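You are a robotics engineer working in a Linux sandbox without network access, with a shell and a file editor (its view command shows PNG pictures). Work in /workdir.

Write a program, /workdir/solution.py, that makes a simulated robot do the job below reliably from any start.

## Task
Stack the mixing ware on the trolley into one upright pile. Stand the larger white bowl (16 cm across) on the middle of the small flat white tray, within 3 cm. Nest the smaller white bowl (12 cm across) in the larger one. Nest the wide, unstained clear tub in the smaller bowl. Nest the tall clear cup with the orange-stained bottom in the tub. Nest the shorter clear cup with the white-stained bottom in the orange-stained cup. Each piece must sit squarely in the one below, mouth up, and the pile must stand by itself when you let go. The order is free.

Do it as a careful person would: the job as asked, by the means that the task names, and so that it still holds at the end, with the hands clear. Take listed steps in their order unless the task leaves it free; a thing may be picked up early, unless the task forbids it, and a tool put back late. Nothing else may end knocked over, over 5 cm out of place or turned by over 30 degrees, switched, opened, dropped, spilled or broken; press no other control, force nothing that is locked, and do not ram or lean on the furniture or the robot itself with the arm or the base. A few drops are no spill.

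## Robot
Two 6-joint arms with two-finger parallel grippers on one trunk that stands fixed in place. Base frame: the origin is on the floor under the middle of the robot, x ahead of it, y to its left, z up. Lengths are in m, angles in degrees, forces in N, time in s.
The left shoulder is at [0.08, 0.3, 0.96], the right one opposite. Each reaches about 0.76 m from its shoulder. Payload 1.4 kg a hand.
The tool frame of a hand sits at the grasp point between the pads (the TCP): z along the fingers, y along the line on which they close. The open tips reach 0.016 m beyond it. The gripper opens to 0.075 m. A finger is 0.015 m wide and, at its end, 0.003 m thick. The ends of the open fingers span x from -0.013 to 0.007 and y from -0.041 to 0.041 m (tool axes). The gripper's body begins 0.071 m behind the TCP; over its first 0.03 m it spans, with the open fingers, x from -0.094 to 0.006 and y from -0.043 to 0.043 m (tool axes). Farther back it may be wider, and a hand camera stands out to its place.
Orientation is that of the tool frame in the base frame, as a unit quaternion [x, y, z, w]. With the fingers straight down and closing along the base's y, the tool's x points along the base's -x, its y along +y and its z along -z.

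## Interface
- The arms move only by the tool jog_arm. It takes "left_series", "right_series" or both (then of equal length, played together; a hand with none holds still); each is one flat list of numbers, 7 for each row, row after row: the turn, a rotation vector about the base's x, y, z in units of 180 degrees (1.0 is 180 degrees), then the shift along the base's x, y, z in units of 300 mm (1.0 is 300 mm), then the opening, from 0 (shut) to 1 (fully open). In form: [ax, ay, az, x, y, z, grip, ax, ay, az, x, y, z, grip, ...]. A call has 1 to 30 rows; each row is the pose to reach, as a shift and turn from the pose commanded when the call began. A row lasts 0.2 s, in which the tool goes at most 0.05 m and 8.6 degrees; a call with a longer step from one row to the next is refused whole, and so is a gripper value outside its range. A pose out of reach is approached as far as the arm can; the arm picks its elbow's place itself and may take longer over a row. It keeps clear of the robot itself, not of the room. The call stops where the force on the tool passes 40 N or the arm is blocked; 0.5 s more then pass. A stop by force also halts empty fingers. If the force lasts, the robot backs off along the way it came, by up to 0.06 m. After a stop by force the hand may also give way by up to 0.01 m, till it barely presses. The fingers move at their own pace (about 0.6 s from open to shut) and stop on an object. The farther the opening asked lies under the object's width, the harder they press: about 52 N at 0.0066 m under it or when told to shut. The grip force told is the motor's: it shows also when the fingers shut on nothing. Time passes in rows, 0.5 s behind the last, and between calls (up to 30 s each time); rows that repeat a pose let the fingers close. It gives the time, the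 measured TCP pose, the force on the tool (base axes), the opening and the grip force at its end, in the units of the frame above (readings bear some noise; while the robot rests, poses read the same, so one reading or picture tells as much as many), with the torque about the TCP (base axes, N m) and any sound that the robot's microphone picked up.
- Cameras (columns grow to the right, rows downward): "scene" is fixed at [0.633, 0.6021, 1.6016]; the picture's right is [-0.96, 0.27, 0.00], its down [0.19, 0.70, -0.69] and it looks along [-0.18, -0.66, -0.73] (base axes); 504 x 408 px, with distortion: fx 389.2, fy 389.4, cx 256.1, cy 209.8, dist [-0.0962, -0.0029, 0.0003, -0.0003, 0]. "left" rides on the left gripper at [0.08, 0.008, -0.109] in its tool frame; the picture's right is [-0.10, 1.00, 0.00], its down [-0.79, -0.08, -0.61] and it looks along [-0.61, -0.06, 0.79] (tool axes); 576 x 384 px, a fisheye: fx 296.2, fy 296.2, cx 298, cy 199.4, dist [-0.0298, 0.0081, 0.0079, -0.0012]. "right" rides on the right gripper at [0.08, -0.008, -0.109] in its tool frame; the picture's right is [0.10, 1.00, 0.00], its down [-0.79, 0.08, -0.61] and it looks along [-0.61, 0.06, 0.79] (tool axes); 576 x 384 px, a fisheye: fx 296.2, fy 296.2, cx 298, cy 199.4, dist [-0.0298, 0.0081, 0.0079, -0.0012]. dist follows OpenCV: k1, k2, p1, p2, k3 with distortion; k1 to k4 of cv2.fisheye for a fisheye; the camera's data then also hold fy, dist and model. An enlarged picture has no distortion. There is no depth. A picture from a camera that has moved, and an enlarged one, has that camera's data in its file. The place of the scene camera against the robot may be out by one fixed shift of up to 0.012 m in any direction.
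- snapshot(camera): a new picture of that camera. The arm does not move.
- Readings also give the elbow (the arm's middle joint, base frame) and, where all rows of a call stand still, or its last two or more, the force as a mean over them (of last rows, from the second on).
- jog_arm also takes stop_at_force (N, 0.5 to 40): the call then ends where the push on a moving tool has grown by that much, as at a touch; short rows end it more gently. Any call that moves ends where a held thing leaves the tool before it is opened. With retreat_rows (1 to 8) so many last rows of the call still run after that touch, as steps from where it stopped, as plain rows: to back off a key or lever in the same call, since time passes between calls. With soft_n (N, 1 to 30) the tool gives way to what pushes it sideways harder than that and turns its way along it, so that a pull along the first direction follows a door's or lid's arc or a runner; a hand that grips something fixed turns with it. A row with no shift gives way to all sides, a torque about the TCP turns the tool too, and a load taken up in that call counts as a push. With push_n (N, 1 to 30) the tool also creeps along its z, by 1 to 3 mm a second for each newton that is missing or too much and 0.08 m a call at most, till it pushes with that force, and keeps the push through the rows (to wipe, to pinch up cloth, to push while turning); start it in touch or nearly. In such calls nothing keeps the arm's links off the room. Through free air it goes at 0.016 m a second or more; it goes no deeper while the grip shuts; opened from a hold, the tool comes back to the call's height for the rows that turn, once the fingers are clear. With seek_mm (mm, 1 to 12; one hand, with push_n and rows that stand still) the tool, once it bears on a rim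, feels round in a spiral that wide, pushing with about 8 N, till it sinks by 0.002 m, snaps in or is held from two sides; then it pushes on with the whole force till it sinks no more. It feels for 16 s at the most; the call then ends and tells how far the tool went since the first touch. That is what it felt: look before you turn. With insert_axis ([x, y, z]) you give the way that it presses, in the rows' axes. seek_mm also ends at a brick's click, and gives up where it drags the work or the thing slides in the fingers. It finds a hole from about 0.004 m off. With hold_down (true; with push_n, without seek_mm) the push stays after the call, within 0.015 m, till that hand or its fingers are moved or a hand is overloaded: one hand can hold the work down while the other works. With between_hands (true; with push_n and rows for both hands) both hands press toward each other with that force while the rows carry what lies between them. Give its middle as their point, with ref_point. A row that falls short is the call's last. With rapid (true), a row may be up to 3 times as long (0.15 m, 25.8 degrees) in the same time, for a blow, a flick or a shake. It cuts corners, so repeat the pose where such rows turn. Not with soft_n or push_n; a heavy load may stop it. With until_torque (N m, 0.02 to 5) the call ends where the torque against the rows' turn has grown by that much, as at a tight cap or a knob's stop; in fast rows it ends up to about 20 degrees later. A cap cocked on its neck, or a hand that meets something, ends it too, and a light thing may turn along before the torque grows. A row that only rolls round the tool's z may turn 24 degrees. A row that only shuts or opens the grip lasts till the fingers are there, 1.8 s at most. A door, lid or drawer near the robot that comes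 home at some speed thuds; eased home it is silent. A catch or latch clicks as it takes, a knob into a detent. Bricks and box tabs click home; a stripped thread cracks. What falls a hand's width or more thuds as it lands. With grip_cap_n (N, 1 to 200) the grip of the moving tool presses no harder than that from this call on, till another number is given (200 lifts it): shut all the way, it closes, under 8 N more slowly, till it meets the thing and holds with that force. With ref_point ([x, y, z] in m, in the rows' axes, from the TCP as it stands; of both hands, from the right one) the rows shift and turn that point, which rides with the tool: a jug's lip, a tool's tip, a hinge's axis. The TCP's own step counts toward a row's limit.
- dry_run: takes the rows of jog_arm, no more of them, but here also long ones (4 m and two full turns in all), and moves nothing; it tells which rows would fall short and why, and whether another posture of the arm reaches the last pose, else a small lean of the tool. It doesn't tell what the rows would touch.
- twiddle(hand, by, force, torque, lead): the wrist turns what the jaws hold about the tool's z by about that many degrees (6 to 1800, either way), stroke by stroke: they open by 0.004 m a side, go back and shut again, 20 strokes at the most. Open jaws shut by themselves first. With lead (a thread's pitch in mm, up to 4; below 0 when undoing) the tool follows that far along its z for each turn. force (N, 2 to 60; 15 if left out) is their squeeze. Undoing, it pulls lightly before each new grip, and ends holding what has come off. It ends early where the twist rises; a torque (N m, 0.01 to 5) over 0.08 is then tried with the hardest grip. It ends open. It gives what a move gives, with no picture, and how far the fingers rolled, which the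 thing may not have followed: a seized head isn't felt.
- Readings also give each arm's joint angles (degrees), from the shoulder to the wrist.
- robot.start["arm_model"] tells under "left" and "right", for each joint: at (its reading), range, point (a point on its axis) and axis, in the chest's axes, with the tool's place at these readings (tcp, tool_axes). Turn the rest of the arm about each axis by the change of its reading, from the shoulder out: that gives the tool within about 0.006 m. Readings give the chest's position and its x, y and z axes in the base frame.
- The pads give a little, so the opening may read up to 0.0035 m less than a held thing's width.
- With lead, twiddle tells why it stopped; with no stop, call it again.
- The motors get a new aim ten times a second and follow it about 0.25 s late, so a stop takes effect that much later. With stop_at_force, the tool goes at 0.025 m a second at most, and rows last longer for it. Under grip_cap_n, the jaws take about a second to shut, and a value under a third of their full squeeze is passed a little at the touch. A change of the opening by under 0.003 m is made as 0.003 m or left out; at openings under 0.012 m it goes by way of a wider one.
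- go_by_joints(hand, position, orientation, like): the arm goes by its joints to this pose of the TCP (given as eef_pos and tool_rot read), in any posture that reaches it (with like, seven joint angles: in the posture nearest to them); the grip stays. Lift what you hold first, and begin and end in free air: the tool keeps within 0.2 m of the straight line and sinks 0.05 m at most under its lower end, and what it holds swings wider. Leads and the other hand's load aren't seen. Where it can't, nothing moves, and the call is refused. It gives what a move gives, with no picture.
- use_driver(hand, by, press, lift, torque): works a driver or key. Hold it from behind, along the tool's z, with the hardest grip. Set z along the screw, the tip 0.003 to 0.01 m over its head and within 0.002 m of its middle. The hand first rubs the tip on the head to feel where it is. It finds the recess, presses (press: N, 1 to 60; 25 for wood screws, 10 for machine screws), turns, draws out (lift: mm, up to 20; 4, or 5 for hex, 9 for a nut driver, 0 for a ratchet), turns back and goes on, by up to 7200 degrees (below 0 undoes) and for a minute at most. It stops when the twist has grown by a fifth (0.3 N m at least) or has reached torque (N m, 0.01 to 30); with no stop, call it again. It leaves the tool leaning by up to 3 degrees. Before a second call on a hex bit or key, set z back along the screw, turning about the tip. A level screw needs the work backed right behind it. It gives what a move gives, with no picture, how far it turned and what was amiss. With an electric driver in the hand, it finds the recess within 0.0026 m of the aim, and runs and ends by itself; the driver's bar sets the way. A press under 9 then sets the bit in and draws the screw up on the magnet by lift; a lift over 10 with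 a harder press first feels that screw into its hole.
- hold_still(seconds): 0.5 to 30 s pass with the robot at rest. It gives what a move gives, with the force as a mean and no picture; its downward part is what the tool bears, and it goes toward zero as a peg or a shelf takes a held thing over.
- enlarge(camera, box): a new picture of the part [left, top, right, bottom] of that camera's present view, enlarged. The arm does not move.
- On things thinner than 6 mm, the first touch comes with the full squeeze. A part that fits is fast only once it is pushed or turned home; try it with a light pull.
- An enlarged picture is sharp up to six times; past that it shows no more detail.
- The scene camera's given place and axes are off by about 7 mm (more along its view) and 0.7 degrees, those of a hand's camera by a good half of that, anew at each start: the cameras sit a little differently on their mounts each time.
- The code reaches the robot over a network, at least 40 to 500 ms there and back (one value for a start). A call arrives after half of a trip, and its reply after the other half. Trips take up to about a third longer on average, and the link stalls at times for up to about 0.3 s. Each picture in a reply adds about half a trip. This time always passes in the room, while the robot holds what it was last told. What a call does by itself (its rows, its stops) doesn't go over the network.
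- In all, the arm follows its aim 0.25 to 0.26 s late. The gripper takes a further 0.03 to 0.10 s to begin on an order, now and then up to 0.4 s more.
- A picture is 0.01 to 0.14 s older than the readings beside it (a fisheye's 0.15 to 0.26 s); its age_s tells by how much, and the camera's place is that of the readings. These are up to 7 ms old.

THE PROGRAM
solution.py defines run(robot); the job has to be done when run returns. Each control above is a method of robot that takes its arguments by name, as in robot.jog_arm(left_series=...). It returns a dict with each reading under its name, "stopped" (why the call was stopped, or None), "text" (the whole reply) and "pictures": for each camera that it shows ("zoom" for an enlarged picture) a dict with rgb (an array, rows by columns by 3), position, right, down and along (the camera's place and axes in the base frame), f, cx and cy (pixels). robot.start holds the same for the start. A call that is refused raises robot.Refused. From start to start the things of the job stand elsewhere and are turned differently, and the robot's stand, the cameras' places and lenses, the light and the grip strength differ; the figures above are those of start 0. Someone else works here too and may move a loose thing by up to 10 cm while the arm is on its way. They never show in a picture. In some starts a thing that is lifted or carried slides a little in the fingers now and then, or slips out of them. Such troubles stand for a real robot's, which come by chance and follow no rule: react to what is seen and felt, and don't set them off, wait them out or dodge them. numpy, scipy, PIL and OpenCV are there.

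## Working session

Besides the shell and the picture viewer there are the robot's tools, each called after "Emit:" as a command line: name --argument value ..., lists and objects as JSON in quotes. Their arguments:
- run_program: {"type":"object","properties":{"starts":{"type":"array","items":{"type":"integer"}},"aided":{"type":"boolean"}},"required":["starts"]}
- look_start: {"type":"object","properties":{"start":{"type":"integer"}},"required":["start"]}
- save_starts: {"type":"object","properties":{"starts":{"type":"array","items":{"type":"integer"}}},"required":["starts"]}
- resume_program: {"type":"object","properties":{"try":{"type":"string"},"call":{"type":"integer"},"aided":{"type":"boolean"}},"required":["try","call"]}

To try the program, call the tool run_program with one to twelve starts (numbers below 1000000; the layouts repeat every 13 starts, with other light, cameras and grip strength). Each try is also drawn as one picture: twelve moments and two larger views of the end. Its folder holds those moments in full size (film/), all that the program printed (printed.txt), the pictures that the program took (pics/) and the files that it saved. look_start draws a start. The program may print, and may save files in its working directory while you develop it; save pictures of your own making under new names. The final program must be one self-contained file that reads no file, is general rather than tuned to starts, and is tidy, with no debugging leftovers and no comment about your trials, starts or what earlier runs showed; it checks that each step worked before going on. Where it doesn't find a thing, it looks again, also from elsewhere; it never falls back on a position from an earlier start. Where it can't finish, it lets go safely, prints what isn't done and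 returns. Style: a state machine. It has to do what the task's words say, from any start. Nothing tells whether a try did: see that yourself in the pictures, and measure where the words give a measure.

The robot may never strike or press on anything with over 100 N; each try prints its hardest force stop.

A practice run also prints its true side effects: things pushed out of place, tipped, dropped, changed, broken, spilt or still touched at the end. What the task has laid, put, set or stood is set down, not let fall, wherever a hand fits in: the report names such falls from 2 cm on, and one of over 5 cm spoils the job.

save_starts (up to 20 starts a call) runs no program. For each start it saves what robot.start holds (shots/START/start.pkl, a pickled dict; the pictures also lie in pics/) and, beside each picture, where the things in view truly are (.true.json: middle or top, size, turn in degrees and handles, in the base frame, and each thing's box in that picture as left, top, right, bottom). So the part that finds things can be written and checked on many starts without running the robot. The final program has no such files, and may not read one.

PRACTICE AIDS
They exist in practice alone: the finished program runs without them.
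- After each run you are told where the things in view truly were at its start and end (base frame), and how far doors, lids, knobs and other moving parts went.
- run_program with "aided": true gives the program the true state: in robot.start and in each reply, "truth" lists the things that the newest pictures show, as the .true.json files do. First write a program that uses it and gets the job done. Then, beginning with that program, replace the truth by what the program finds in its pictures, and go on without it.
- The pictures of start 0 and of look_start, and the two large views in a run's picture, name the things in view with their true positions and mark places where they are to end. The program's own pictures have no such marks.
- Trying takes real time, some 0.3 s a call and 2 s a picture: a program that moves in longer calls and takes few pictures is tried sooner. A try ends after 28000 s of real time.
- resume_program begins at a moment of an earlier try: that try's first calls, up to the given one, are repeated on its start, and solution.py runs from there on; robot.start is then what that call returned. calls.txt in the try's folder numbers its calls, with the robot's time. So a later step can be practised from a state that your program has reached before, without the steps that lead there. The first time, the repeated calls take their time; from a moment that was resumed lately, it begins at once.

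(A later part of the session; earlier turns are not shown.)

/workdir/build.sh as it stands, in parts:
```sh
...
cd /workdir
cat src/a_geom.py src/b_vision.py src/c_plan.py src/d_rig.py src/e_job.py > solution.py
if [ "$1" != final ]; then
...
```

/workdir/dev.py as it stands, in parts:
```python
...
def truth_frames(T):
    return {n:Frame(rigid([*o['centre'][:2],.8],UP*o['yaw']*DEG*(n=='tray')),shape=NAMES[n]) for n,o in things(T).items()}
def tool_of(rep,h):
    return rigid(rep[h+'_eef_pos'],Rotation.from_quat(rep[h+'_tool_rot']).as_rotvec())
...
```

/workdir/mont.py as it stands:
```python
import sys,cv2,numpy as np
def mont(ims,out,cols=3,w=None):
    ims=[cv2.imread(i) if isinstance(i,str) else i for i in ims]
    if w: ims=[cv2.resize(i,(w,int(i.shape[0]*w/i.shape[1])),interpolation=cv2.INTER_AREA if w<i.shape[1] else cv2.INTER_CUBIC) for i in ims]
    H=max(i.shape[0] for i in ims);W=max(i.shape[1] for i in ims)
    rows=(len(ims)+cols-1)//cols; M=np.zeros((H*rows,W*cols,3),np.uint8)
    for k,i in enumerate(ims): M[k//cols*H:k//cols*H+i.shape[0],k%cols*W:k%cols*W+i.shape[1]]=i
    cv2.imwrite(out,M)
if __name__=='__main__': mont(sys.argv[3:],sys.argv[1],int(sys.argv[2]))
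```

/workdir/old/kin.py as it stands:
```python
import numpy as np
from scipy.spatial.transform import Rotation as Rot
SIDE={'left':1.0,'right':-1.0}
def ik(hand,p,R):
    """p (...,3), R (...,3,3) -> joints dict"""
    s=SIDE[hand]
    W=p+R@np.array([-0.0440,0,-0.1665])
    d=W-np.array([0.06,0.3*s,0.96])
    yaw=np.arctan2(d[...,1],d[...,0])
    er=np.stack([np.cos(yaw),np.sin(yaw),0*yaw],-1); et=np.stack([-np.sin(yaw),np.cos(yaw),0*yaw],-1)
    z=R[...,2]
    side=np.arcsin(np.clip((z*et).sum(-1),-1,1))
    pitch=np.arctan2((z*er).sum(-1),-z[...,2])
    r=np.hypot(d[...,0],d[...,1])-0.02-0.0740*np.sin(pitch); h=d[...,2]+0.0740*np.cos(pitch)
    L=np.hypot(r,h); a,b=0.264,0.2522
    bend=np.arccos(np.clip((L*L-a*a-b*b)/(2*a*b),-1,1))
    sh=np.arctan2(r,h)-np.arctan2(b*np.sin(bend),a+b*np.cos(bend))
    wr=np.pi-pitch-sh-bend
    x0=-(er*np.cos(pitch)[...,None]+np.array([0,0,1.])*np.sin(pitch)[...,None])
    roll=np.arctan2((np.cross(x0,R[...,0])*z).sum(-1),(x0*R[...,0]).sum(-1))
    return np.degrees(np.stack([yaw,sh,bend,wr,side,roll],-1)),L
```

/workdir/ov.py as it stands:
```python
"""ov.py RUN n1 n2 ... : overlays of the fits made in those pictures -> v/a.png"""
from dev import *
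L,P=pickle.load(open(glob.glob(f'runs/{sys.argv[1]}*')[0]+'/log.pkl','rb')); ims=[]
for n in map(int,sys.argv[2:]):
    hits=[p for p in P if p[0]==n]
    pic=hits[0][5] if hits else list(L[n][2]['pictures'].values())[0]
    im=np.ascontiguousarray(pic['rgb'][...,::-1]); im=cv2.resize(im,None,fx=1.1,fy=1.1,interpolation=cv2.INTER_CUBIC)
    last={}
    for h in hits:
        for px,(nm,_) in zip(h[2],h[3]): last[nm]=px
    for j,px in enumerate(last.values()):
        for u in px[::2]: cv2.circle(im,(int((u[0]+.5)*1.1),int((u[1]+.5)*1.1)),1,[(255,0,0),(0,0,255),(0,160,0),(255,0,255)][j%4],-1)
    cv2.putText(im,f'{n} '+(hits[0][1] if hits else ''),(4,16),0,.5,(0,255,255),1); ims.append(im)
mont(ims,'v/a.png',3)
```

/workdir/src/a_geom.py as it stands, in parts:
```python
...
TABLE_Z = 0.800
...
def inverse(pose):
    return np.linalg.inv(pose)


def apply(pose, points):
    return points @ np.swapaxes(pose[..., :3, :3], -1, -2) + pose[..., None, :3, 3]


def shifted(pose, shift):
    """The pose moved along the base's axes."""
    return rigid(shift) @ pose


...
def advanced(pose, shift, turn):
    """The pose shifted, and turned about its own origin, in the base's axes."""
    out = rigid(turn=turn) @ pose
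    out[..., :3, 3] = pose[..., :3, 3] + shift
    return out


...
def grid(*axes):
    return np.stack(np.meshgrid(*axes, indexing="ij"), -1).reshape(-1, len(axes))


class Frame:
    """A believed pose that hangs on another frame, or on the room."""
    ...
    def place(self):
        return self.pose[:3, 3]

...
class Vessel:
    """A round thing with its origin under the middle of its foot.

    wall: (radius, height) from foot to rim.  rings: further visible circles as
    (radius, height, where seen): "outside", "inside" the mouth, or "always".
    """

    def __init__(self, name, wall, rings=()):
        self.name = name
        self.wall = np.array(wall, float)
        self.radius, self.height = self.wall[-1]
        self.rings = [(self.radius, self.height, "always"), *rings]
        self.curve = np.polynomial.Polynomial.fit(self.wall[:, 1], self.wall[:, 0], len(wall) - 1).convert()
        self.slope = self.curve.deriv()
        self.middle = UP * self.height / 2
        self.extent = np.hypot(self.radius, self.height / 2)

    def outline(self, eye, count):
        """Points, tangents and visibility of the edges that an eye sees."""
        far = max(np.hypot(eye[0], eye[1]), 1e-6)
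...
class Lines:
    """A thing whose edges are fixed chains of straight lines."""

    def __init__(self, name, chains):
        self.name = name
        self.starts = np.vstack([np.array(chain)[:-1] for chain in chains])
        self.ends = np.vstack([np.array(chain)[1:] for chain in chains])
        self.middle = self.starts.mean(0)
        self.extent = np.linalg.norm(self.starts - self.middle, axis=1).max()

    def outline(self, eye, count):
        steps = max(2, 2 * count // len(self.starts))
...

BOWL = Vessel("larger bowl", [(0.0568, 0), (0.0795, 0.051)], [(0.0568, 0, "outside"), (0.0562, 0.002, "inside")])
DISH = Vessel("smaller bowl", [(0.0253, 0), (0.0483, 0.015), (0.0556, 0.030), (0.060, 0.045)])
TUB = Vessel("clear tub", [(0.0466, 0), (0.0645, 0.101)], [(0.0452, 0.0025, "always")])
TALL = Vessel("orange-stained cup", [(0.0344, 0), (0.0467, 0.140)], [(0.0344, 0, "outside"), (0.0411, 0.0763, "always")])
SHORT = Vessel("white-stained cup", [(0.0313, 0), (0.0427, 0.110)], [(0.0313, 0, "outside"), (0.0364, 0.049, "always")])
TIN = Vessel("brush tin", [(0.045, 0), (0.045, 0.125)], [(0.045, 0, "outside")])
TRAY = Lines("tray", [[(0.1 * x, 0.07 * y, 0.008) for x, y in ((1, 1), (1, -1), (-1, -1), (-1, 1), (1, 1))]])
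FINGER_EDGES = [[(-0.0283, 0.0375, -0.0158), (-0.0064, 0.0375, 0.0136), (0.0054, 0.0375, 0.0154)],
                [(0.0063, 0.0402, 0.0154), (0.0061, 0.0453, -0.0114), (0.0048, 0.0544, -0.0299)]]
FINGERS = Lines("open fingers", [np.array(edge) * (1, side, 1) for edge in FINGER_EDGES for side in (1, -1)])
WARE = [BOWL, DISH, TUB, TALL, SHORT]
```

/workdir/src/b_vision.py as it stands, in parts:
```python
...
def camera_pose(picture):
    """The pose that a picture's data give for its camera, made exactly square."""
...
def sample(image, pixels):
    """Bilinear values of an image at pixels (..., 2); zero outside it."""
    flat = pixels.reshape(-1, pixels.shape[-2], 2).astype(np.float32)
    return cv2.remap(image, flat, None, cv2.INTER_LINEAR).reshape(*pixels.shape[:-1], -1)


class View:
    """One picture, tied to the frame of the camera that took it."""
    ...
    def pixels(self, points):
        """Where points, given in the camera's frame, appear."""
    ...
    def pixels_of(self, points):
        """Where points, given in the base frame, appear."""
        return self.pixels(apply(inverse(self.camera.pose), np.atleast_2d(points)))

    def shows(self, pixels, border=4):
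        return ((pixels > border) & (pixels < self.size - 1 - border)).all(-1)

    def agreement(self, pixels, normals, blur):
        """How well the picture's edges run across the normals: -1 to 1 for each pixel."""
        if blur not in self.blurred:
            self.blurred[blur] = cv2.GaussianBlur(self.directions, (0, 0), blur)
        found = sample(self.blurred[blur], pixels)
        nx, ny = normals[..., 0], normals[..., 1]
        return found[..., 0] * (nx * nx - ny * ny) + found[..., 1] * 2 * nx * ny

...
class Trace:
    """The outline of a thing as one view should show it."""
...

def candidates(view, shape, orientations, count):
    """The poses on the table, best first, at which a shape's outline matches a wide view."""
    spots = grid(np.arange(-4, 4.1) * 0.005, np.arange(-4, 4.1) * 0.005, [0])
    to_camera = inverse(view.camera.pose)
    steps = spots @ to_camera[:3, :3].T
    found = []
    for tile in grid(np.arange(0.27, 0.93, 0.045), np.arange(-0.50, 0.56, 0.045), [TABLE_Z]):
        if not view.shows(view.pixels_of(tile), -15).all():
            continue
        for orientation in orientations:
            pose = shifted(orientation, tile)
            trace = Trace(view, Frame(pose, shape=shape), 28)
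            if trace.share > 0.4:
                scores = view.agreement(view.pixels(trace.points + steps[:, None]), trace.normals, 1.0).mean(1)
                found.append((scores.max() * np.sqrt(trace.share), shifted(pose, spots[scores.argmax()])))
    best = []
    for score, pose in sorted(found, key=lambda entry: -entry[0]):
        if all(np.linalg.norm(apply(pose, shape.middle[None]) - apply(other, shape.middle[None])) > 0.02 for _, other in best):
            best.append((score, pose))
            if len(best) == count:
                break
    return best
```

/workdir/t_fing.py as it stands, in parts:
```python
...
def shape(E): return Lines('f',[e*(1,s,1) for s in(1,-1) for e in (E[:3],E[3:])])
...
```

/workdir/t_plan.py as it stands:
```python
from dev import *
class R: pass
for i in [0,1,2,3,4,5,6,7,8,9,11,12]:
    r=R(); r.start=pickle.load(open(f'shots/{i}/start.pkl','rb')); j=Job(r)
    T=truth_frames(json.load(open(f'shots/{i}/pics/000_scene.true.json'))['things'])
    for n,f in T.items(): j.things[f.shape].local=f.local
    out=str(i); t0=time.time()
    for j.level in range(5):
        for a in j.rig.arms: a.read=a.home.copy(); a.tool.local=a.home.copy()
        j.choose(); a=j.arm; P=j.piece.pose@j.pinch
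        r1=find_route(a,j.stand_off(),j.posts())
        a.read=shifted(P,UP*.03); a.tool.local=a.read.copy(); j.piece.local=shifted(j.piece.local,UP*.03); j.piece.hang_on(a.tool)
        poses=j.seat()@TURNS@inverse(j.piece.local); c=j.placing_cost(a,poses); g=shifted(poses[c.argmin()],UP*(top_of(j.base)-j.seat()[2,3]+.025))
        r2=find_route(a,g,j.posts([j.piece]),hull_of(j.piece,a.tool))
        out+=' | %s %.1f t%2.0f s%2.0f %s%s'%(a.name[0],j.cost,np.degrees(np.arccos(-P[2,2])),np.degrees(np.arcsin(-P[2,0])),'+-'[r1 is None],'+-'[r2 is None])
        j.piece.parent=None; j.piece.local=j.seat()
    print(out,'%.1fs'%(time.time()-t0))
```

```bash
cd /workdir; cut -c1-210 runs/004_start1/dev.txt | grep -v "^      " | head -150
```

```text
== wake level 0
   #0 fit cam/tool in hand [-1.4  1.9 -2.1] [-0.   0.1  0.4] fingers 0.81/1.0 | 
   #0 fit cam/tool in hand [ 4.   1.4 -2.4] [-0.1  0.2  0.3] fingers 0.90/1.0 | 
   #1 t4.8 jog l rows 20 [ 263.2  300.5 1112.3] lag [3.2 0.5 2.3] 0.7 F [1.3, -1.6, 3.2] w 0.0751 0 
   #1 t4.8 jog r rows 20 [ 261.6 -300.  1111.9] lag [1.6 0.  1.9] 0.5 F [0.7, 0.4, 2.4] w 0.0751 0 
== survey level 0
   #3 fit tray in scene [ 3.7 -2.5  2.9] [ 0.2  0.1 -0.5] tray 0.94/1.0 | tray [477.5  -1.3 802.9] lean 0.3 (true [480.   0. 806.] tilt 0 err [-2.5 -1.3 -3.1])
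   #4 fit bowl in scene [-2.4 -0.2 -0.1] [-0.1  0.3  0. ] bowl 0.83/1.0 | bowl [667.7  34.8 825.4] lean 0.3 (true [670.  38. 826.] tilt 0 err [-2.3 -3.2 -0.6])
   #5 fit dish in scene [ 4.4 -1.4  2.1] [-0.1  0.3  0. ] dish 0.97/1.0 | dish [469.5 198.6 824.6] lean 0.3 (true [470. 200. 823.] tilt 0 err [-0.5 -1.4  1.6])
   #6 fit tub in scene [-4.   2.1 -1.4] [0.4 0.9 0. ] tub 0.24/1.0 | tub [ 826.7 -268.3  849.1] lean 1.0 (true [ 470. -180.  850.] tilt 0 err [356.7 -88.3  -0.9])
   #7 fit tub in scene [2.5 9.5 9.7] [ 0.1 -0.5  0. ] tub 0.28/1.0 | tub [687.   39.4 860.2] lean 0.5 (true [ 470. -180.  850.] tilt 0 err [217.  219.4  10.2])
   #8 fit tub in scene [-1.9  3.6 -3. ] [-0.6  1.4  0. ] tub 0.42/1.0 | tub [ 584.3 -160.8  847.4] lean 1.5 (true [ 470. -180.  850.] tilt 0 err [114.3  19.2  -2.6])
   #9 fit tall in scene [-1.8  1.2  0. ] [-0.3  0.8  0. ] tall 0.88/1.0 | tall [ 624.2 -133.4  870. ] lean 0.9 (true [ 629. -130.  870.] tilt 0 err [-4.8 -3.4  0. ])
   #10 fit short in scene [-1.5  1.8  0.6] [0.  0.7 0. ] short 0.88/1.0 | short [684.1 201.8 855.6] lean 0.7 (true [685. 205. 855.] tilt 0 err [-0.9 -3.2  0.6])
   #11 fit tin in scene [-3.6  2.8 -2.6] [-0.4 -0.4  0. ] tin 0.87/1.0 | tin [431.  353.3 859.9] lean 0.6 (true [434. 353. 862.] tilt 0 err [-3.   0.3 -2.1])
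   #3 fit cam/tool in scene [ 0.  -3.6 -1.6] [-0.5 -0.   0. ] tray 0.94/1.0 bowl 0.83/1.0 dish 0.97/1.0 tub 0.40/1.0 tall 0.88/1.0 short 0.88/1.0 tin 0.88/1.0 | 
   #12 fit cam/tool in hand [-2.5  0.9 -0.8] [-0.4 -0.1  2.3] tray 0.92/1.0 bowl 0.72/1.0 dish 0.88/1.0 tub 0.07/1.0 tall 0.52/1.0 short 0.62/1.0 tin 0.82/0.9 | 
   #13 fit cam/tool in hand [ 3.8 -1.2  7. ] [ 1.1  1.9 -2.6] tray 0.81/1.0 bowl 0.55/1.0 dish 0.89/1.0 tub 0.09/1.0 tall 0.49/1.0 short 0.44/1.0 tin 0.62/1.0 | 
== choose level 0
   arm left cost 0.00 at [611.9  81.3 846.1] z [ 51.   2. -86.] x [-50. -81. -31.]
== approach level 0
   #14 t15.4 jog l rows 13 [594.2  92.7 889.6] lag [-1.2  1.   4.4] 0.6 F [-8.5, 4.0, -0.6] w 0.0360 0 
   #15 fit cam/tool in hand [-0.4  1.3  2.3] [ 0.   0.4 -0.1] tray 0.72/0.2 bowl 0.82/1.0 dish 0.96/0.5 tall 0.06/0.1 short 0.29/1.0 tin 0.70/0.3 | 
   #16 t17.0 jog l rows 3 [597.5  89.  878. ] lag [-1.8  1.7  4. ] 0.5 F [-5.6, 3.4, -1.7] w 0.0360 0 
== grasp level 0
   #17 t18.4 jog l rows 4 [608.5  81.3 849.6] lag [-1.6  2.3  3.5] 0.4 F [-11.3, 4.2, 1.0] w 0.0360 0 
   #18 fit cam/tool in hand [ 0.   0.3 -0.3] [ 0.1  0.2 -0.1] tray 0.58/0.2 bowl 0.76/1.0 dish 0.97/0.4 short 0.19/1.0 tin 0.67/0.1 | 
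   #19 t19.8 jog l rows 2 [612.5  79.1 849.5] lag [1.  1.8 6.7] 0.5 F [-1.7, 1.3, 0.3] w 0.0360 0 
   #20 t20.9 jog l rows 2 [611.   78.6 846.2] lag [2.  0.8 6.6] 0.7 F [-6.4, 2.9, 0.3] w 0.0360 0 
   #21 t22.3 jog l rows 2 [611.5  78.  846.8] lag [2.5 0.2 7.2] 0.9 F [-6.2, 2.5, 0.9] w 0.0023 54 
== lift level 0
   #22 t23.8 jog l rows 4 [602.3  81.8 854.7] lag [ -6.7   4.  -14.9] 2.2 F [-2.1, 1.6, -2.8] w 0.0023 54 
   #23 fit bowl in hand [-0.2  0.4  0.2] [-2.1 -0.4  1.9] bowl 0.70/1.0 | bowl [664.2  42.1 831.7] lean 2.7 (true [661.  44. 830.] tilt 3 err [ 3.2 -1.9  1.7])
== carry level 0
   #24 t26.8 jog l rows 10 [415.6  44.9 873.9] lag [-5.2  3.6 -9.6] 2.6 F [4.2, -3.6, -2.0] w 0.0023 54 
== lower level 0
   #25 fit bowl in hand [-0.1  0.1  0.1] [-0.1  0.1  0.1] bowl 0.69/1.0 | bowl [475.6   3.4 849.7] lean 2.6 (true [472.   5. 848.] tilt 3 err [ 3.6 -1.6  1.7])
   #26 fit cam/tool in scene [0.5 2.7 1.8] [ 0.4 -0.5  0. ] bowl 0.80/1.0 | bowl [474.6   5.  847.5] lean 2.2 (true [472.   5. 848.] tilt 3 err [ 2.6 -0.  -0.5])
   #27 t28.4 jog l rows 2 [421.5  41.3 873.8] lag [-5.9  5.1 -9.9] 2.5 F [1.3, -0.6, -1.0] w 0.0023 54 
   #28 fit bowl in hand [ 0. -0.  0.] [ 0.1 -0.  -0.1] bowl 0.69/1.0 | bowl [481.7   1.5 850.3] lean 0.2 (true [480.   2. 851.] tilt 1 err [ 1.7 -0.5 -0.7])
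   #29 fit cam/tool in scene [-0.2 -0.8 -0.2] [-0.5 -0.   0.2] bowl 0.82/1.0 | bowl [482.1   1.4 850.2] lean 0.6 (true [480.   2. 851.] tilt 1 err [ 2.1 -0.6 -0.8])
   #30 t29.9 jog l rows 2 [423.2  39.4 873.5] lag [-4.3  4.4 -8.9] 2.1 F [3.1, -2.5, -0.6] w 0.0023 54 
   #31 fit bowl in hand [-0.  0.  0.] [0. 0. 0.] bowl 0.69/1.0 | bowl [484.1  -0.6 851. ] lean 0.4 (true [482.   0. 852.] tilt 0 err [ 2.1 -0.6 -1. ])
   #32 fit cam/tool in scene [-0.1 -0.1 -0.4] [-0.   0.1 -0. ] bowl 0.83/1.0 | bowl [484.1  -0.6 851.3] lean 0.4 (true [481.   0. 852.] tilt 0 err [ 3.1 -0.6 -0.7])
   #33 t31.6 jog l rows 3 [422.5  39.3 869.5] lag [-3.4  3.5 -0.4] 1.4 F [0.0, -0.1, 1.0] w 0.0023 54 
   #34 t32.6 jog l rows 2 [421.1  40.8 858.8] lag [-4.   4.2 -2.6] 1.3 F [-2.2, 2.2, -0.7] w 0.0023 54 
   #35 t33.6 jog l rows 2 [421.1  40.7 858.9] lag [-4.6  4.7 -4.8] 1.3 F [-2.9, 2.7, -0.9] w 0.0023 54 
   #36 t34.7 jog l rows 2 [421.4  40.  861.5] lag [-4.8  4.6 -4.3] 1.4 F [-3.5, 2.3, -1.1] w 0.0023 54 
   #37 fit bowl in hand [-0.  0.  0.] [-0.  0.  0.] bowl 0.68/1.0 | bowl [482.   -0.1 839. ] lean 0.1 (true [480.   0. 840.] tilt 0 err [ 2.  -0.1 -1. ])
   #38 fit cam/tool in scene [-0.1 -0.4  0.3] [-0.  -0.1  0. ] bowl 0.82/1.0 | bowl [482.5  -0.2 838.9] lean 0.1 (true [480.   0. 840.] tilt 0 err [ 2.5 -0.2 -1.1])
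== release level 0
   #39 t36.4 jog l rows 2 [422.9  38.7 861.9] lag [-3.3  3.3 -3.9] 0.9 F [-1.9, 1.4, -1.1] w 0.0162 0 
   #40 t38.0 jog l rows 5 [410.8  47.8 899.2] lag [-0.5  1.8 -7.7] 0.8 F [-0.1, 0.5, -2.0] w 0.0162 0 
   #41 t41.1 jog l rows 12 [ 258.9  297.2 1109.7] lag [ 0.6 -0.1 -2.2] 0.1 F [-3.0, 0.1, -5.6] w 0.0162 0 
   #42 fit bowl in scene [ 0.5 -1.1 -1.5] [-0.1 -0.1  0. ] bowl 0.84/1.0 | bowl [483.   -1.2 837.4] lean 0.1 (true [480.  -1. 838.] tilt 0 err [ 3.  -0.2 -0.6])
== choose level 1
   arm left cost 0.03 at [421.7 175.  842.7] z [ 36. -19. -91.] x [-40.  85. -33.]
== approach level 1
   #43 t44.2 jog l rows 10 [407.2 170.3 887.1] lag [-3.7  2.4 -1.4] 0.9 F [-3.5, 2.1, -0.3] w 0.0362 0 
   #44 fit cam/tool in hand [-2.8  3.2 -0.9] [ 0.2  0.1 -0. ] tray 0.31/1.0 bowl 0.36/1.0 dish 0.90/1.0 tub 0.07/1.0 tall 0.08/1.0 short 0.59/1.0 | 
   #45 t45.9 jog l rows 2 [414.6 166.6 881.6] lag [ 1.5 -0.6  3.9] 0.8 F [-3.2, 2.2, 1.3] w 0.0362 0 
   #46 t46.9 jog l rows 2 [408.9 169.6 874.6] lag [ 1.  -0.5  2.1] 0.6 F [0.4, -0.3, 1.3] w 0.0362 0 
== grasp level 1
   #47 t48.3 jog l rows 4 [415.8 171.  848.9] lag [ 1.1 -2.1  4.9] 0.5 F [-0.1, -0.9, 2.2] w 0.0362 0 
   #48 fit cam/tool in hand [-1.3 -1.4 -0.4] [ 0.2 -0.1  0.3] tray 0.14/1.0 bowl 0.23/1.0 dish 0.84/1.0 tub 0.10/1.0 tall 0.18/1.0 short 0.57/0.8 | 
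   #49 t49.8 jog l rows 2 [416.7 176.1 841.1] lag [ 0.5 -0.6  4.3] 0.3 F [-0.7, -0.1, 1.7] w 0.0362 0 
   #50 t50.8 jog l rows 2 [416.5 175.5 839.9] lag [-0.3  0.2  2.5] 0.3 F [-2.9, 0.6, 0.9] w 0.0362 0 
   #51 t51.8 jog l rows 2 [417.  175.  840.1] lag [-0.6  0.5  0.8] 0.4 F [-0.1, -0.5, 0.6] w 0.0362 0 
   #52 t52.9 jog l rows 2 [416.9 174.7 840.2] lag [-1.   0.6 -0.7] 0.5 F [-1.9, 0.5, -0.9] w 0.0362 0 
   #53 t53.9 jog l rows 2 [416.8 174.6 840.4] lag [-1.5  0.5 -2. ] 0.4 F [0.8, 0.0, -0.5] w 0.0362 0 
   #54 t55.1 jog l rows 2 [423.  174.2 844.4] lag [4.7 0.1 2. ] 1.3 F [-0.6, -0.3, 0.4] w 0.0038 54 
== lift level 1
   #55 t56.5 jog l rows 4 [411.9 177.5 861.9] lag [ -6.4   3.4 -10.5] 2.0 F [0.1, 0.6, -3.0] w 0.0038 54 
   #56 fit dish in hand [1.5 0.8 4. ] [-3.1  1.5 -0.7] dish 0.79/1.0 | dish [463.1 202.5 839.1] lean 5.2 (true [459. 204. 839.] tilt 5 err [ 4.1 -1.5  0.1])
== carry level 1
   #57 t59.7 jog l rows 11 [426.9 -26.  925.2] lag [-3.5  1.6 -3.1] 1.6 F [0.5, 0.9, -1.4] w 0.0038 54 
== lower level 1
   #58 fit dish in hand [ 0.1 -0.   0.1] [-0.1  0.4 -0.1] dish 0.71/1.0 | dish [479.1   0.  905.6] lean 2.0 (true [476.   2. 903.] tilt 2 err [ 3.1 -2.   2.6])
   #59 fit cam/tool in scene [ 2.7 -0.6  2.4] [-0.4  0.6  0.2] dish 0.82/1.0 | dish [478.4   2.1 902.8] lean 1.9 (true [476.   2. 903.] tilt 2 err [ 2.4  0.1 -0.2])
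   #60 t61.2 jog l rows 2 [432.5 -30.6 923.2] lag [-2.   0.4  0.7] 1.4 F [0.9, 0.2, 1.1] w 0.0038 54 
   #61 t62.2 jog l rows 2 [430.4 -28.5 914.5] lag [-2.6  1.2 -4.2] 1.5 F [2.9, -1.6, 1.3] w 0.0038 54 
   #62 t63.2 jog l rows 2 [429.6 -28.3 914.7] lag [-4.   2.2 -8.9] 1.8 F [-1.5, 3.5, -2.7] w 0.0038 54 
   #63 t64.2 jog l rows 2 [431.3 -29.8 919.8] lag [-3.6  1.7 -8.5] 1.6 F [-0.3, 1.1, -1.5] w 0.0038 54 
   #64 fit dish in hand [ 0.1 -0.   0. ] [-0.1  0.2 -0.1] dish 0.73/1.0 | dish [483.4  -1.8 898.7] lean 0.1 (true [481.  -2. 899.] tilt 0 err [ 2.4  0.2 -0.3])
   #65 fit cam/tool in scene [-0.  -0.1  0.2] [-0.1  0.1  0. ] dish 0.85/1.0 | dish [483.5  -1.8 898.7] lean 0.2 (true [481.  -2. 899.] tilt 0 err [ 2.5  0.2 -0.3])
   #66 t66.5 jog l rows 6 [431.6 -30.4 880.5] lag [-2.9  0.5  0.4] 1.1 F [0.8, -1.1, -0.5] w 0.0038 54 
   #67 fit dish in hand [-0.2 -0.   0.2] [-0.   0.1  0.1] dish 0.73/1.0 | dish [483.7  -2.5 859.6] lean 0.8 (true [481.  -3. 860.] tilt 1 err [ 2.7  0.5 -0.4])
   #68 fit cam/tool in scene [-0.2  0.3  0.1] [-0.2 -0.   0.1] dish 0.89/1.0 | dish [484.2  -2.5 859.8] lean 0.9 (true [481.  -3. 860.] tilt 1 err [ 3.2  0.5 -0.2])
   #69 t68.1 jog l rows 3 [430.8 -29.3 860.6] lag [-2.8  0.4  0.7] 0.8 F [2.4, -3.7, 0.7] w 0.0038 54 
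   #70 fit dish in hand [-0.1 -0.   0.1] [0.1 0.1 0. ] dish 0.80/1.0 | dish [483.1  -1.2 839.9] lean 0.2 (true [480.  -1. 840.] tilt 0 err [ 3.1 -0.2 -0.1])
   #71 fit cam/tool in scene [ 0.   0.2 -0.1] [ 0.1 -0.1 -0.1] dish 0.90/1.0 | dish [483.1  -1.1 840. ] lean 0.2 (true [480.  -1. 840.] tilt 0 err [ 3.1 -0.1  0. ])
== release level 1
   #72 t69.6 jog l rows 2 [432.2 -29.2 860.9] lag [-1.4  0.5  1. ] 0.4 F [0.5, -1.9, 0.8] w 0.0159 0 
   #73 t71.2 jog l rows 5 [424.4 -32.2 893.5] lag [ -0.2   2.4 -10.2] 1.1 F [0.1, 1.2, -1.9] w 0.0159 0 
   #74 t74.5 jog l rows 13 [ 259.   297.9 1112.9] lag [3.3 0.  0.7] 0.4 F [0.4, -0.8, 2.7] w 0.0159 0 
   #75 fit dish in scene [-0.1 -0.  -0.6] [ 0.1 -0.1  0. ] dish 0.97/1.0 | dish [483.   -1.1 839.5] lean 0.3 (true [480.  -1. 839.] tilt 0 err [ 3.  -0.1  0.5])
== choose level 2
   arm right cost 0.62 at [ 534.8 -185.6  895.7] z [ 31. -21. -93.] x [-42.  84. -34.]
== approach level 2
   #76 t78.3 jog r rows 14 [ 525.4 -189.   951.7] lag [-1.4 -1.   3.8] 0.4 F [-5.6, -2.2, -1.1] w 0.0360 0 
   #77 fit cam/tool in hand [-3.9 -3.8 -3.9] [ 0.8 -3.4 -1.4] tub 0.07/0.9 tall 0.69/1.0 | 
   #78 t79.9 jog r rows 3 [ 532.7 -181.2  936.4] lag [0.1 0.6 6.3] 1.0 F [0.2, 0.1, 2.8] w 0.0360 0 
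   #79 t80.9 jog r rows 2 [ 531.7 -182.1  932.4] lag [0.6 1.3 4.9] 0.9 F [-4.7, -0.4, -0.6] w 0.0360 0 
== grasp level 2
   #80 t82.3 jog r rows 4 [ 536.5 -180.8  905.6] lag [1.  0.9 7.2] 0.9 F [0.9, 0.1, 2.1] w 0.0360 0 
   #81 fit cam/tool in hand [ 2.4  1.1 -1.5] [ 0.4 -0.1 -0.5] tub 0.05/1.0 tall 0.75/1.0 | 
   #82 t83.7 jog r rows 2 [ 536.4 -181.7  897.3] lag [0.2 2.3 5.9] 0.7 F [0.6, 1.3, 1.3] w 0.0360 0 
   #83 t84.7 jog r rows 2 [ 537.  -183.9  894.3] lag [0.  1.4 1.6] 0.3 F [-1.4, 0.2, 0.8] w 0.0360 0 
   #84 t85.7 jog r rows 2 [ 537.1 -183.6  894. ] lag [-0.1  0.8 -3. ] 0.3 F [6.8, 1.9, 0.8] w 0.0360 0 
   #85 t86.7 jog r rows 2 [ 535.9 -183.4  894. ] lag [-1.4  0.5 -7.6] 0.7 F [1.1, -0.1, -1.0] w 0.0360 0 
   #86 t87.7 jog r rows 2 [ 536.9 -183.5  897.9] lag [-1.7  0.  -8.3] 1.1 F [-0.8, 0.4, -1.8] w 0.0360 0 
   #87 t89.0 jog r rows 2 [ 537.  -183.5  898.1] lag [-1.6  0.  -8.1] 1.1 F [1.4, -0.1, -1.7] w 0.0000 41 
== lift level 2
   #88 t90.4 jog r rows 4 [ 536.8 -183.5  926.4] lag [-1.8  0.  -9.8] 1.1 F [0.0, 0.5, -1.6] w 0.0000 42 
   #89 fit tub in hand [-3.2 -0.9 -0.8] [  7.6 -10.6   7.2] tub 0.20/1.0 | tub [ 590.2 -147.2  893.1] lean 13.0 (true [ 520. -196.  850.] tilt 0 err [70.2 48.8 43.1])
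== carry level 2
Traceback (most recent call last):
  File "solution.py", line 949, in run
    try: _run(_Proxy(robot))
  File "solution.py", line 882, in run
    Job(robot).run()
    ~~~~~~~~~~~~~~^^
  File "solution.py", line 727, in run
    state = state()
  File "solution.py", line 935, in g
    r=f(self,*a,**k)
  File "solution.py", line 845, in carry
    rig.follow(arm, find_route(arm, goal, self.posts([piece]), hull_of(piece, arm.tool)), 0.03)
    ~~~~~~~~~~^^^^^^^^^^^^^^^^^^^^^^^^^^^^^^^^^^^^^^^^^^^^^^^^^^^^^^^^^^^^^^^^^^^^^^^^^^^^^^^^^
  File "solution.py", line 664, in follow
    for corner in arm.as_read(np.array(corners)):
  File "solution.py", line 608, in as_read
    out[..., :3, :3] = poses[..., :3, :3] @ self.tool.pose[:3, :3].T @ self.read[:3, :3]
IndexError: too many indices for array: array is 0-dimensional, but 2 were indexed

cpu 10.288409094999999
```

View /workdir/runs/004_start1/film.png

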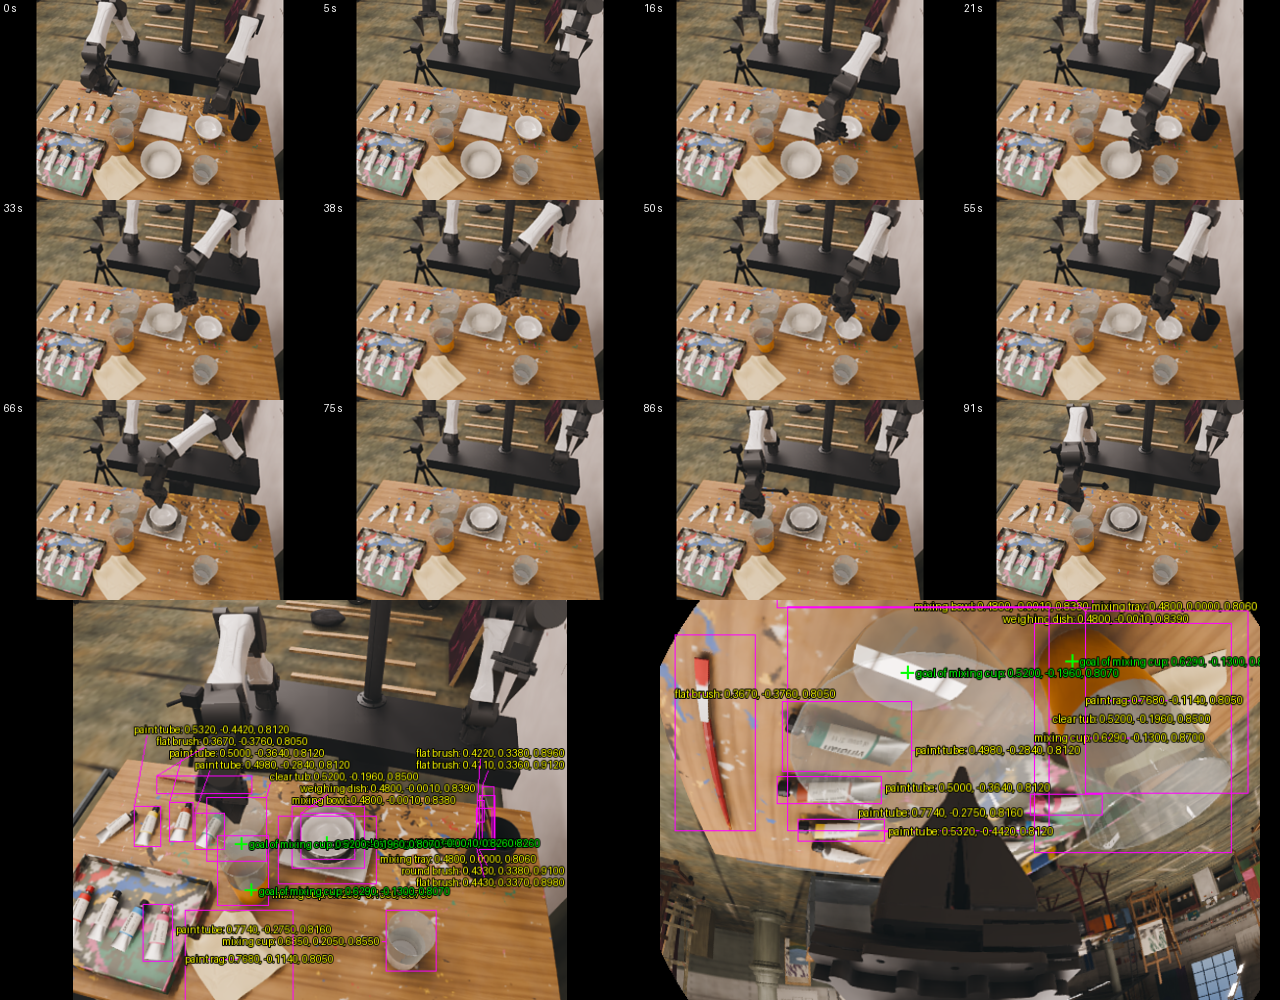

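```bash
cd /workdir; cat > hist.py <<'E'
"""hist.py RUN : when did things move (truth)"""
from dev import *
L,P=pickle.load(open(glob.glob(f'runs/{sys.argv[1]}*')[0]+'/log.pkl','rb')); last={}
for i,(k,kw,rep) in enumerate(L):
    for o in rep.get('truth') or []:
        if 'tube' in o['name'] or 'rag' in o['name']: continue
        key=(o['name'],o['size'][0]); c=np.array(o['centre'])
        if key in last and np.abs(last[key]-c).max()>.0025 and (len(sys.argv)<3 or any(a in o['name'] for a in sys.argv[2:])) and key!=('flat brush',.232): print(i,k,key,last[key]*1e3,'->',c*1e3,o['tilt'])
        last[key]=c
E
python3 hist.py 004 tub brush; cat > t_lag.py <<'E'
from dev import *
import importlib.util
sp=importlib.util.spec_from_file_location('kin','old/kin.py'); kin=importlib.util.module_from_spec(sp); sp.loader.exec_module(kin)
np.set_printoptions(precision=2)
L,P=pickle.load(open(glob.glob(f'runs/{sys.argv[1]}*')[0]+'/log.pkl','rb'))
aim={h:tool_of(L[0][2],h) for h in('left','right')}; q0={}
def Q(h,T): return kin.ik(h,T[:3,3],T[:3,:3])[0]
for i,(k,kw,rep) in enumerate(L):
    if k!='jog_arm': continue
    for h in aim:
        if h+'_series' in kw:
            r=np.array(kw[h+'_series'][-7:]); aim[h]=advanced(aim[h],r[3:6]*.3,r[:3]*np.pi)
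            q=Q(h,tool_of(rep,h))
            if h in q0 and i<62: print(i,h[0],'moved',(q-q0[h]).round(1),'lag',q-Q(h,aim[h]))
            q0[h]=q
E
python3 t_lag.py 004
```

```text
1 jog_arm ('round brush', 0.232) [432. 331. 906.] -> [433. 338. 910.] 64
76 jog_arm ('clear tub', 0.13) [ 470. -180.  850.] -> [ 520. -196.  850.] 0
14 l moved [-25.2  72.3 -30.8 -40.1  21.  -90.7] lag [ 0.19 -0.92  0.78 -0.28 -0.5   0.33]
16 l moved [-0.5  2.2 -1.5 -0.1  1.  -0.7] lag [ 0.27 -1.    0.97 -0.18 -0.58  0.17]
17 l moved [-0.5  5.3 -3.4 -1.7  0.6  0.1] lag [ 0.22 -0.62  0.25  0.54 -0.26  0.4 ]
19 l moved [-0.   0.3 -0.  -1.3 -0.  -0.1] lag [ 0.24 -0.76  0.09  0.14 -0.21  0.48]
20 l moved [-0.1  0.3  0.1  0.1  0.2 -0.5] lag [ 0.12 -0.65  0.02 -0.1   0.05  0.11]
21 l moved [-0.   0.  -0.1 -0.1  0.   0.1] lag [ 0.08 -0.65 -0.06 -0.21  0.05  0.19]
22 l moved [ 0.  -0.  -3.1  6.2  0.  -0. ] lag [0.1  0.72 1.14 0.34 0.06 0.15]
24 l moved [-16.3 -33.3  50.1 -12.8   7.4 -12. ] lag [ 0.21  1.1  -0.19  1.37 -0.67  0.68]
27 l moved [-0.1  0.1  0.9 -2.9  0.4 -0.7] lag [ 0.26  0.78  0.26  1.23 -0.53  0.55]
30 l moved [-0.1  0.   0.4 -1.2  0.1 -0.2] lag [ 0.16  0.86  0.03  1.15 -0.14  0.32]
33 l moved [ 0.  -0.1  1.3 -1.9 -0.2  0.2] lag [ 0.07 -0.17 -0.27  1.7   0.03  0.25]
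34 l moved [ 0.   1.1  0.7 -1.1 -0.  -0. ] lag [ 0.04 -0.1   0.24  1.12  0.19  0.14]
35 l moved [-0.  0. -0.  0.  0. -0.] lag [-0.01 -0.03  0.7   0.59  0.36  0.02]
36 l moved [-0.  -0.1 -0.5  0.7 -0.   0. ] lag [-0.1  -0.1   0.68  0.72  0.51 -0.1 ]
39 l moved [ 0.1  0.1 -0.1 -0.4 -0.3  0.1] lag [ 0.01  0.01  0.58  0.31  0.18 -0.04]
40 l moved [-0.  -6.5 -0.3  6.6  0.   0.1] lag [ 0.08  0.76  0.57 -0.65  0.17  0.17]
41 l moved [ 42.7 -42.  -13.3  50.5 -30.6 102.4] lag [-0.03 -0.27  0.78 -0.62 -0.   -0.02]
43 l moved [-28.4  38.1  17.8 -48.5   8.5  20.6] lag [ 0.3  -0.33  0.55  0.32 -0.34 -0.45]
45 l moved [-0.3  0.9  0.8 -3.3  0.3  0.6] lag [ 0.24 -0.28 -0.55  0.45 -0.43 -0.4 ]
46 l moved [-0.  -0.1  1.6 -0.7  0.2  0.2] lag [ 0.16 -0.34 -0.01 -0.15 -0.35 -0.15]
47 l moved [ 0.6  4.   1.4 -5.1  0.1  0.3] lag [-0.26 -0.49 -0.52  0.58  0.15 -0.41]
49 l moved [ 1.   0.7  1.1 -1.7 -0.6  0.7] lag [-0.06 -0.59 -0.25  0.54  0.01  0.  ]
50 l moved [-0.1  0.3 -0.1  0.1  0.1 -0.1] lag [ 0.01 -0.36 -0.16  0.57 -0.06  0.32]
51 l moved [ 0.  -0.   0.  -0.2 -0.1 -0.3] lag [ 0.11 -0.16 -0.05  0.39 -0.23  0.38]
52 l moved [-0.1 -0.  -0.   0.   0.  -0. ] lag [ 0.15  0.02  0.05  0.23 -0.37  0.39]
53 l moved [-0.2 -0.   0.  -0.   0.4 -0.3] lag [ 0.01  0.18  0.18  0.03 -0.08  0.14]
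54 l moved [ 0.  -0.3 -0.1 -1.1  0.6  0.2] lag [ 0.03 -0.11  0.03 -1.04  0.51  0.34]
55 l moved [ 0.1 -2.1 -2.7  8.  -0.5 -0.1] lag [ 0.1   1.03  0.79  0.2  -0.03  0.25]
57 l moved [-24.1  24.6 -51.4  27.2  12.5 -21.5] lag [ 0.28 -0.    0.31  0.62 -1.37  0.01]
60 l moved [-0.3 -0.   1.1 -2.9  1.3 -0.1] lag [ 0.29  0.17 -0.82  1.26 -1.32 -0.09]
61 l moved [ 0.  -0.1  2.  -1.3 -0.1  0. ] lag [ 0.31  0.26  0.1   0.54 -1.33 -0.1 ]
```

```bash
cd /workdir
python3 - <<'E'
s=open('src/b_vision.py').read()
a=s.index('def candidates(')
s=s[:a]+'''def colour_maps(view):
    """How grey, white, black and orange each pixel is next to the trolley's wood: 0 to 1."""
    rgb = cv2.GaussianBlur(view.picture["rgb"].astype(np.float32), (0, 0), 1.0)
    warmth = (rgb[..., 0] - rgb[..., 2]) / (rgb.sum(2) + 10)
    light = view.lab[..., 0]
    wooden = (warmth > 0.16) & (light > 20)
    if wooden.mean() < 0.02:
        wooden = warmth >= np.percentile(warmth, 98)
    warmth, light = warmth / np.median(warmth[wooden]), light / np.median(light[wooden])
    black = np.clip((0.6 - light) / 0.2, 0, 1)
    return {"grey": np.clip((0.9 - warmth) / 0.25, 0, 1) * (1 - black),
            "white": np.clip((0.6 - warmth) / 0.25, 0, 1) * np.clip((light - 0.8) / 0.3, 0, 1),
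            "black": black,
            "orange": np.clip((warmth - 1.15) / 0.2, 0, 1) * (1 - black)}


def candidates(view, shape, orientations, taken, count):
    """The poses on the table, best first, at which a shape's outline and colour match a view.

    taken: circles (x, y, radius) that the middle of the shape cannot lie in.
    """
    spots = grid(np.arange(-4, 4.1) * 0.005, np.arange(-4, 4.1) * 0.005, [0])
    to_camera = inverse(view.camera.pose)
    steps = spots @ to_camera[:3, :3].T
    colour = colour_maps(view)[shape.colour]
    pixel = np.linalg.norm(view.camera.place - (0.55, 0, TABLE_Z)) / view.picture["f"]
    blur = float(np.clip(np.round(0.002 / pixel), 1, 4))
    found = []
    for tile in grid(np.arange(0.27, 0.93, 0.045), np.arange(-0.50, 0.56, 0.045), [TABLE_Z]):
        if not view.shows(view.pixels_of(tile), -15).all():
            continue
        free = np.ones(len(spots), bool)
        for x, y, radius in taken:
            free &= np.linalg.norm(tile[:2] + spots[:, :2] - (x, y), axis=1) > radius
        for orientation in orientations if free.any() else ():
            pose = shifted(orientation, tile)
            trace = Trace(view, Frame(pose, shape=shape), 28)
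            if trace.share < 0.4:
                continue
            edges = view.agreement(view.pixels(trace.points + steps[:, None]), trace.normals, blur).mean(1)
            fill = sample(colour, view.pixels(apply(to_camera @ pose, shape.coloured) + steps[:, None])).mean((1, 2))
            scores = free * (edges * np.sqrt(trace.share) + 0.3 * fill)
            found.append((scores.max(), shifted(pose, spots[scores.argmax()])))
    best = []
    for score, pose in sorted(found, key=lambda entry: -entry[0]):
        if all(np.linalg.norm(apply(pose, shape.middle[None]) - apply(other, shape.middle[None])) > 0.025 for _, other in best):
            best.append((score, pose))
            if len(best) == count:
                break
    return best


'''
open('src/b_vision.py','w').write(s)
s=open('src/a_geom.py').read()
s=s.replace('''    (radius, height, where seen): "outside", "inside" the mouth, or "always".
    """

    def __init__(self, name, wall, rings=()):
        self.name = name
''','''    (radius, height, where seen): "outside", "inside" the mouth, or "always".
    It shows its colour over the lowest part of its height.
    """

    def __init__(self, name, wall, rings, colour, part=1.0):
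        self.name, self.colour = name, colour
''').replace('''        self.extent = np.hypot(self.radius, self.height / 2)
''','''        self.extent = np.hypot(self.radius, self.height / 2)
        angle, z = grid(np.arange(8) * np.pi / 4, np.array([0.1, 0.5, 0.9]) * part * self.height).T
        self.coloured = np.stack([0.75 * self.curve(z) * np.cos(angle), 0.75 * self.curve(z) * np.sin(angle), z], -1)
''').replace('''    def __init__(self, name, chains):
        self.name = name
''','''    def __init__(self, name, chains, colour):
        self.name, self.colour = name, colour
''').replace('''axis=1).max()
''','''axis=1).max()
        self.coloured = self.middle + 0.8 * (np.vstack([self.starts, (self.starts + self.ends) / 2]) - self.middle)
''')
a=s.index('BOWL = '); b=s.index('FINGER_EDGES = ')
s=s[:a]+'''BOWL = Vessel("larger bowl", [(0.0568, 0), (0.0795, 0.051)],
              [(0.0568, 0, "outside"), (0.0562, 0.002, "inside")], "white")
DISH = Vessel("smaller bowl", [(0.0253, 0), (0.0483, 0.015), (0.0556, 0.030), (0.060, 0.045)], [], "white")
TUB = Vessel("clear tub", [(0.0466, 0), (0.0645, 0.101)], [(0.0452, 0.0025, "always")], "grey")
TALL = Vessel("orange-stained cup", [(0.0344, 0), (0.0467, 0.140)],
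              [(0.0344, 0, "outside"), (0.0411, 0.0763, "always")], "orange", 0.2)
SHORT = Vessel("white-stained cup", [(0.0313, 0), (0.0427, 0.110)],
               [(0.0313, 0, "outside"), (0.0364, 0.049, "always")], "grey")
TIN = Vessel("brush tin", [(0.045, 0), (0.045, 0.125)], [(0.045, 0, "outside")], "black")
TRAY = Lines("tray", [[(0.1 * x, 0.07 * y, 0.008) for x, y in ((1, 1), (1, -1), (-1, -1), (-1, 1), (1, 1))]], "white")
'''+s[b:].replace("for side in (1, -1)])",'for side in (1, -1)], "black")')
open('src/a_geom.py','w').write(s)
E
cat > t_find.py <<'E'
from dev import *
cases=[(d[6:],pickle.load(open(d+'/start.pkl','rb'))['pictures']['scene'],json.load(open(d+'/pics/000_scene.true.json'))['things']) for d in sorted(glob.glob('shots/*'),key=lambda d:int(d[6:]))]
L,_=pickle.load(open('runs/004_start1/log.pkl','rb')); cases.append(('r4',L[2][2]['pictures']['scene'],L[0][2]['truth']))
ims=[]
for name,p,tr in cases:
    v=View(p,Frame(camera_pose(p)))
    T=truth_frames(tr); out=name+' g%.2f'%v.grain; t0=time.time()
    for n,f in T.items():
        if n=='tray': continue
        c=candidates(v,f.shape,[np.eye(4)],[],5)
        ok=[np.linalg.norm(P[:2,3]-f.place[:2])<.045 for _,P in c]
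        i=ok.index(True) if any(ok) else -1
        out+=' | %s #%d %.2f/%.2f'%(n,i,c[i][0],max([s for (s,_),o in zip(c,ok) if not o]))
    print(out)
    if name in('0','2','7'):
        m=colour_maps(v); ims+=[(np.dstack([m['grey'],m['white'],m['orange']])*255).astype(np.uint8)]
mont(ims,'v/a.png',3)
E
python3 t_find.py
```

```text
0 g0.61 | bowl #0 0.92/0.54 | dish #0 0.93/0.78 | tub #0 0.75/0.59 | tall #0 0.74/0.45 | short #0 0.83/0.59 | tin #0 0.97/0.45
1 g0.67 | bowl #0 0.89/0.60 | dish #0 1.09/0.81 | tub #1 0.66/0.68 | tall #0 0.75/0.42 | short #0 0.89/0.62 | tin #0 0.99/0.46
2 g0.65 | bowl #0 0.91/0.56 | dish #0 1.02/0.76 | tub #0 0.67/0.57 | tall #0 0.74/0.44 | short #0 0.74/0.57 | tin #0 0.52/0.49
3 g0.58 | bowl #0 0.95/0.57 | dish #0 1.12/0.81 | tub #0 0.68/0.65 | tall #0 0.72/0.38 | short #0 0.93/0.62 | tin #0 0.96/0.52
4 g0.34 | bowl #0 0.99/0.57 | dish #0 0.98/0.92 | tub #0 0.83/0.77 | tall #0 0.79/0.38 | short #0 1.00/0.71 | tin #2 0.45/0.46
5 g0.53 | bowl #0 0.86/0.61 | dish #0 1.15/0.81 | tub #0 0.66/0.62 | tall #0 0.72/0.43 | short #0 0.94/0.71 | tin #0 0.99/0.54
6 g0.44 | bowl #0 0.94/0.61 | dish #0 1.15/0.87 | tub #0 0.72/0.69 | tall #0 0.74/0.43 | short #0 1.00/0.64 | tin #0 0.98/0.49
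7 g0.74 | bowl #0 0.79/0.65 | dish #0 1.07/0.73 | tub #1 0.65/0.67 | tall #0 0.65/0.39 | short #0 0.87/0.58 | tin #0 0.98/0.56
8 g0.57 | bowl #0 0.94/0.55 | dish #0 1.12/0.79 | tub #0 0.67/0.63 | tall #0 0.68/0.36 | short #0 0.89/0.63 | tin #0 0.94/0.43
9 g0.41 | bowl #0 0.94/0.67 | dish #0 1.16/0.90 | tub #0 0.83/0.76 | tall #0 0.79/0.44 | short #0 0.96/0.69 | tin #0 1.02/0.53
11 g0.64 | bowl #0 0.91/0.55 | dish #0 1.05/0.76 | tub #0 0.68/0.58 | tall #0 0.74/0.53 | short #0 0.84/0.60 | tin #0 0.99/0.48
12 g0.35 | bowl #0 0.97/0.65 | dish #0 1.12/0.95 | tub #0 0.82/0.80 | tall #0 0.78/0.47 | short #0 0.94/0.75 | tin #0 1.07/0.63
13 g0.63 | bowl #0 0.83/0.57 | dish #0 1.11/0.77 | tub #0 0.75/0.67 | tall #0 0.74/0.39 | short #0 0.90/0.63 | tin #0 0.94/0.55
14 g0.66 | bowl #0 0.83/0.59 | dish #0 1.07/0.73 | tub #0 0.77/0.70 | tall #0 0.64/0.37 | short #0 0.83/0.67 | tin #0 0.94/0.42
15 g0.29 | bowl #0 0.93/0.67 | dish #0 1.21/0.87 | tub #0 0.83/0.71 | tall #0 0.82/0.49 | short #0 1.04/0.81 | tin #0 1.05/0.62
16 g0.43 | bowl #0 0.91/0.53 | dish #0 1.13/0.86 | tub #0 0.80/0.73 | tall #0 0.79/0.47 | short #0 1.01/0.71 | tin #0 1.03/0.53
17 g0.50 | bowl #0 0.87/0.58 | dish #0 1.06/0.75 | tub #0 0.89/0.73 | tall #0 0.73/0.39 | short #0 0.96/0.75 | tin #0 0.46/0.45
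18 g0.48 | bowl #0 0.91/0.66 | dish #0 1.16/0.87 | tub #0 0.98/0.78 | tall #0 0.73/0.43 | short #0 0.99/0.82 | tin #0 0.82/0.49
19 g0.79 | bowl #0 0.84/0.52 | dish #0 1.08/0.72 | tub #0 0.62/0.58 | tall #0 0.74/0.33 | short #0 0.84/0.51 | tin #0 0.87/0.51
r4 g0.70 | bowl #0 0.89/0.62 | dish #0 1.10/0.80 | tub #2 0.62/0.67 | tall #0 0.74/0.41 | short #0 0.89/0.60 | tin #0 1.00/0.45
```

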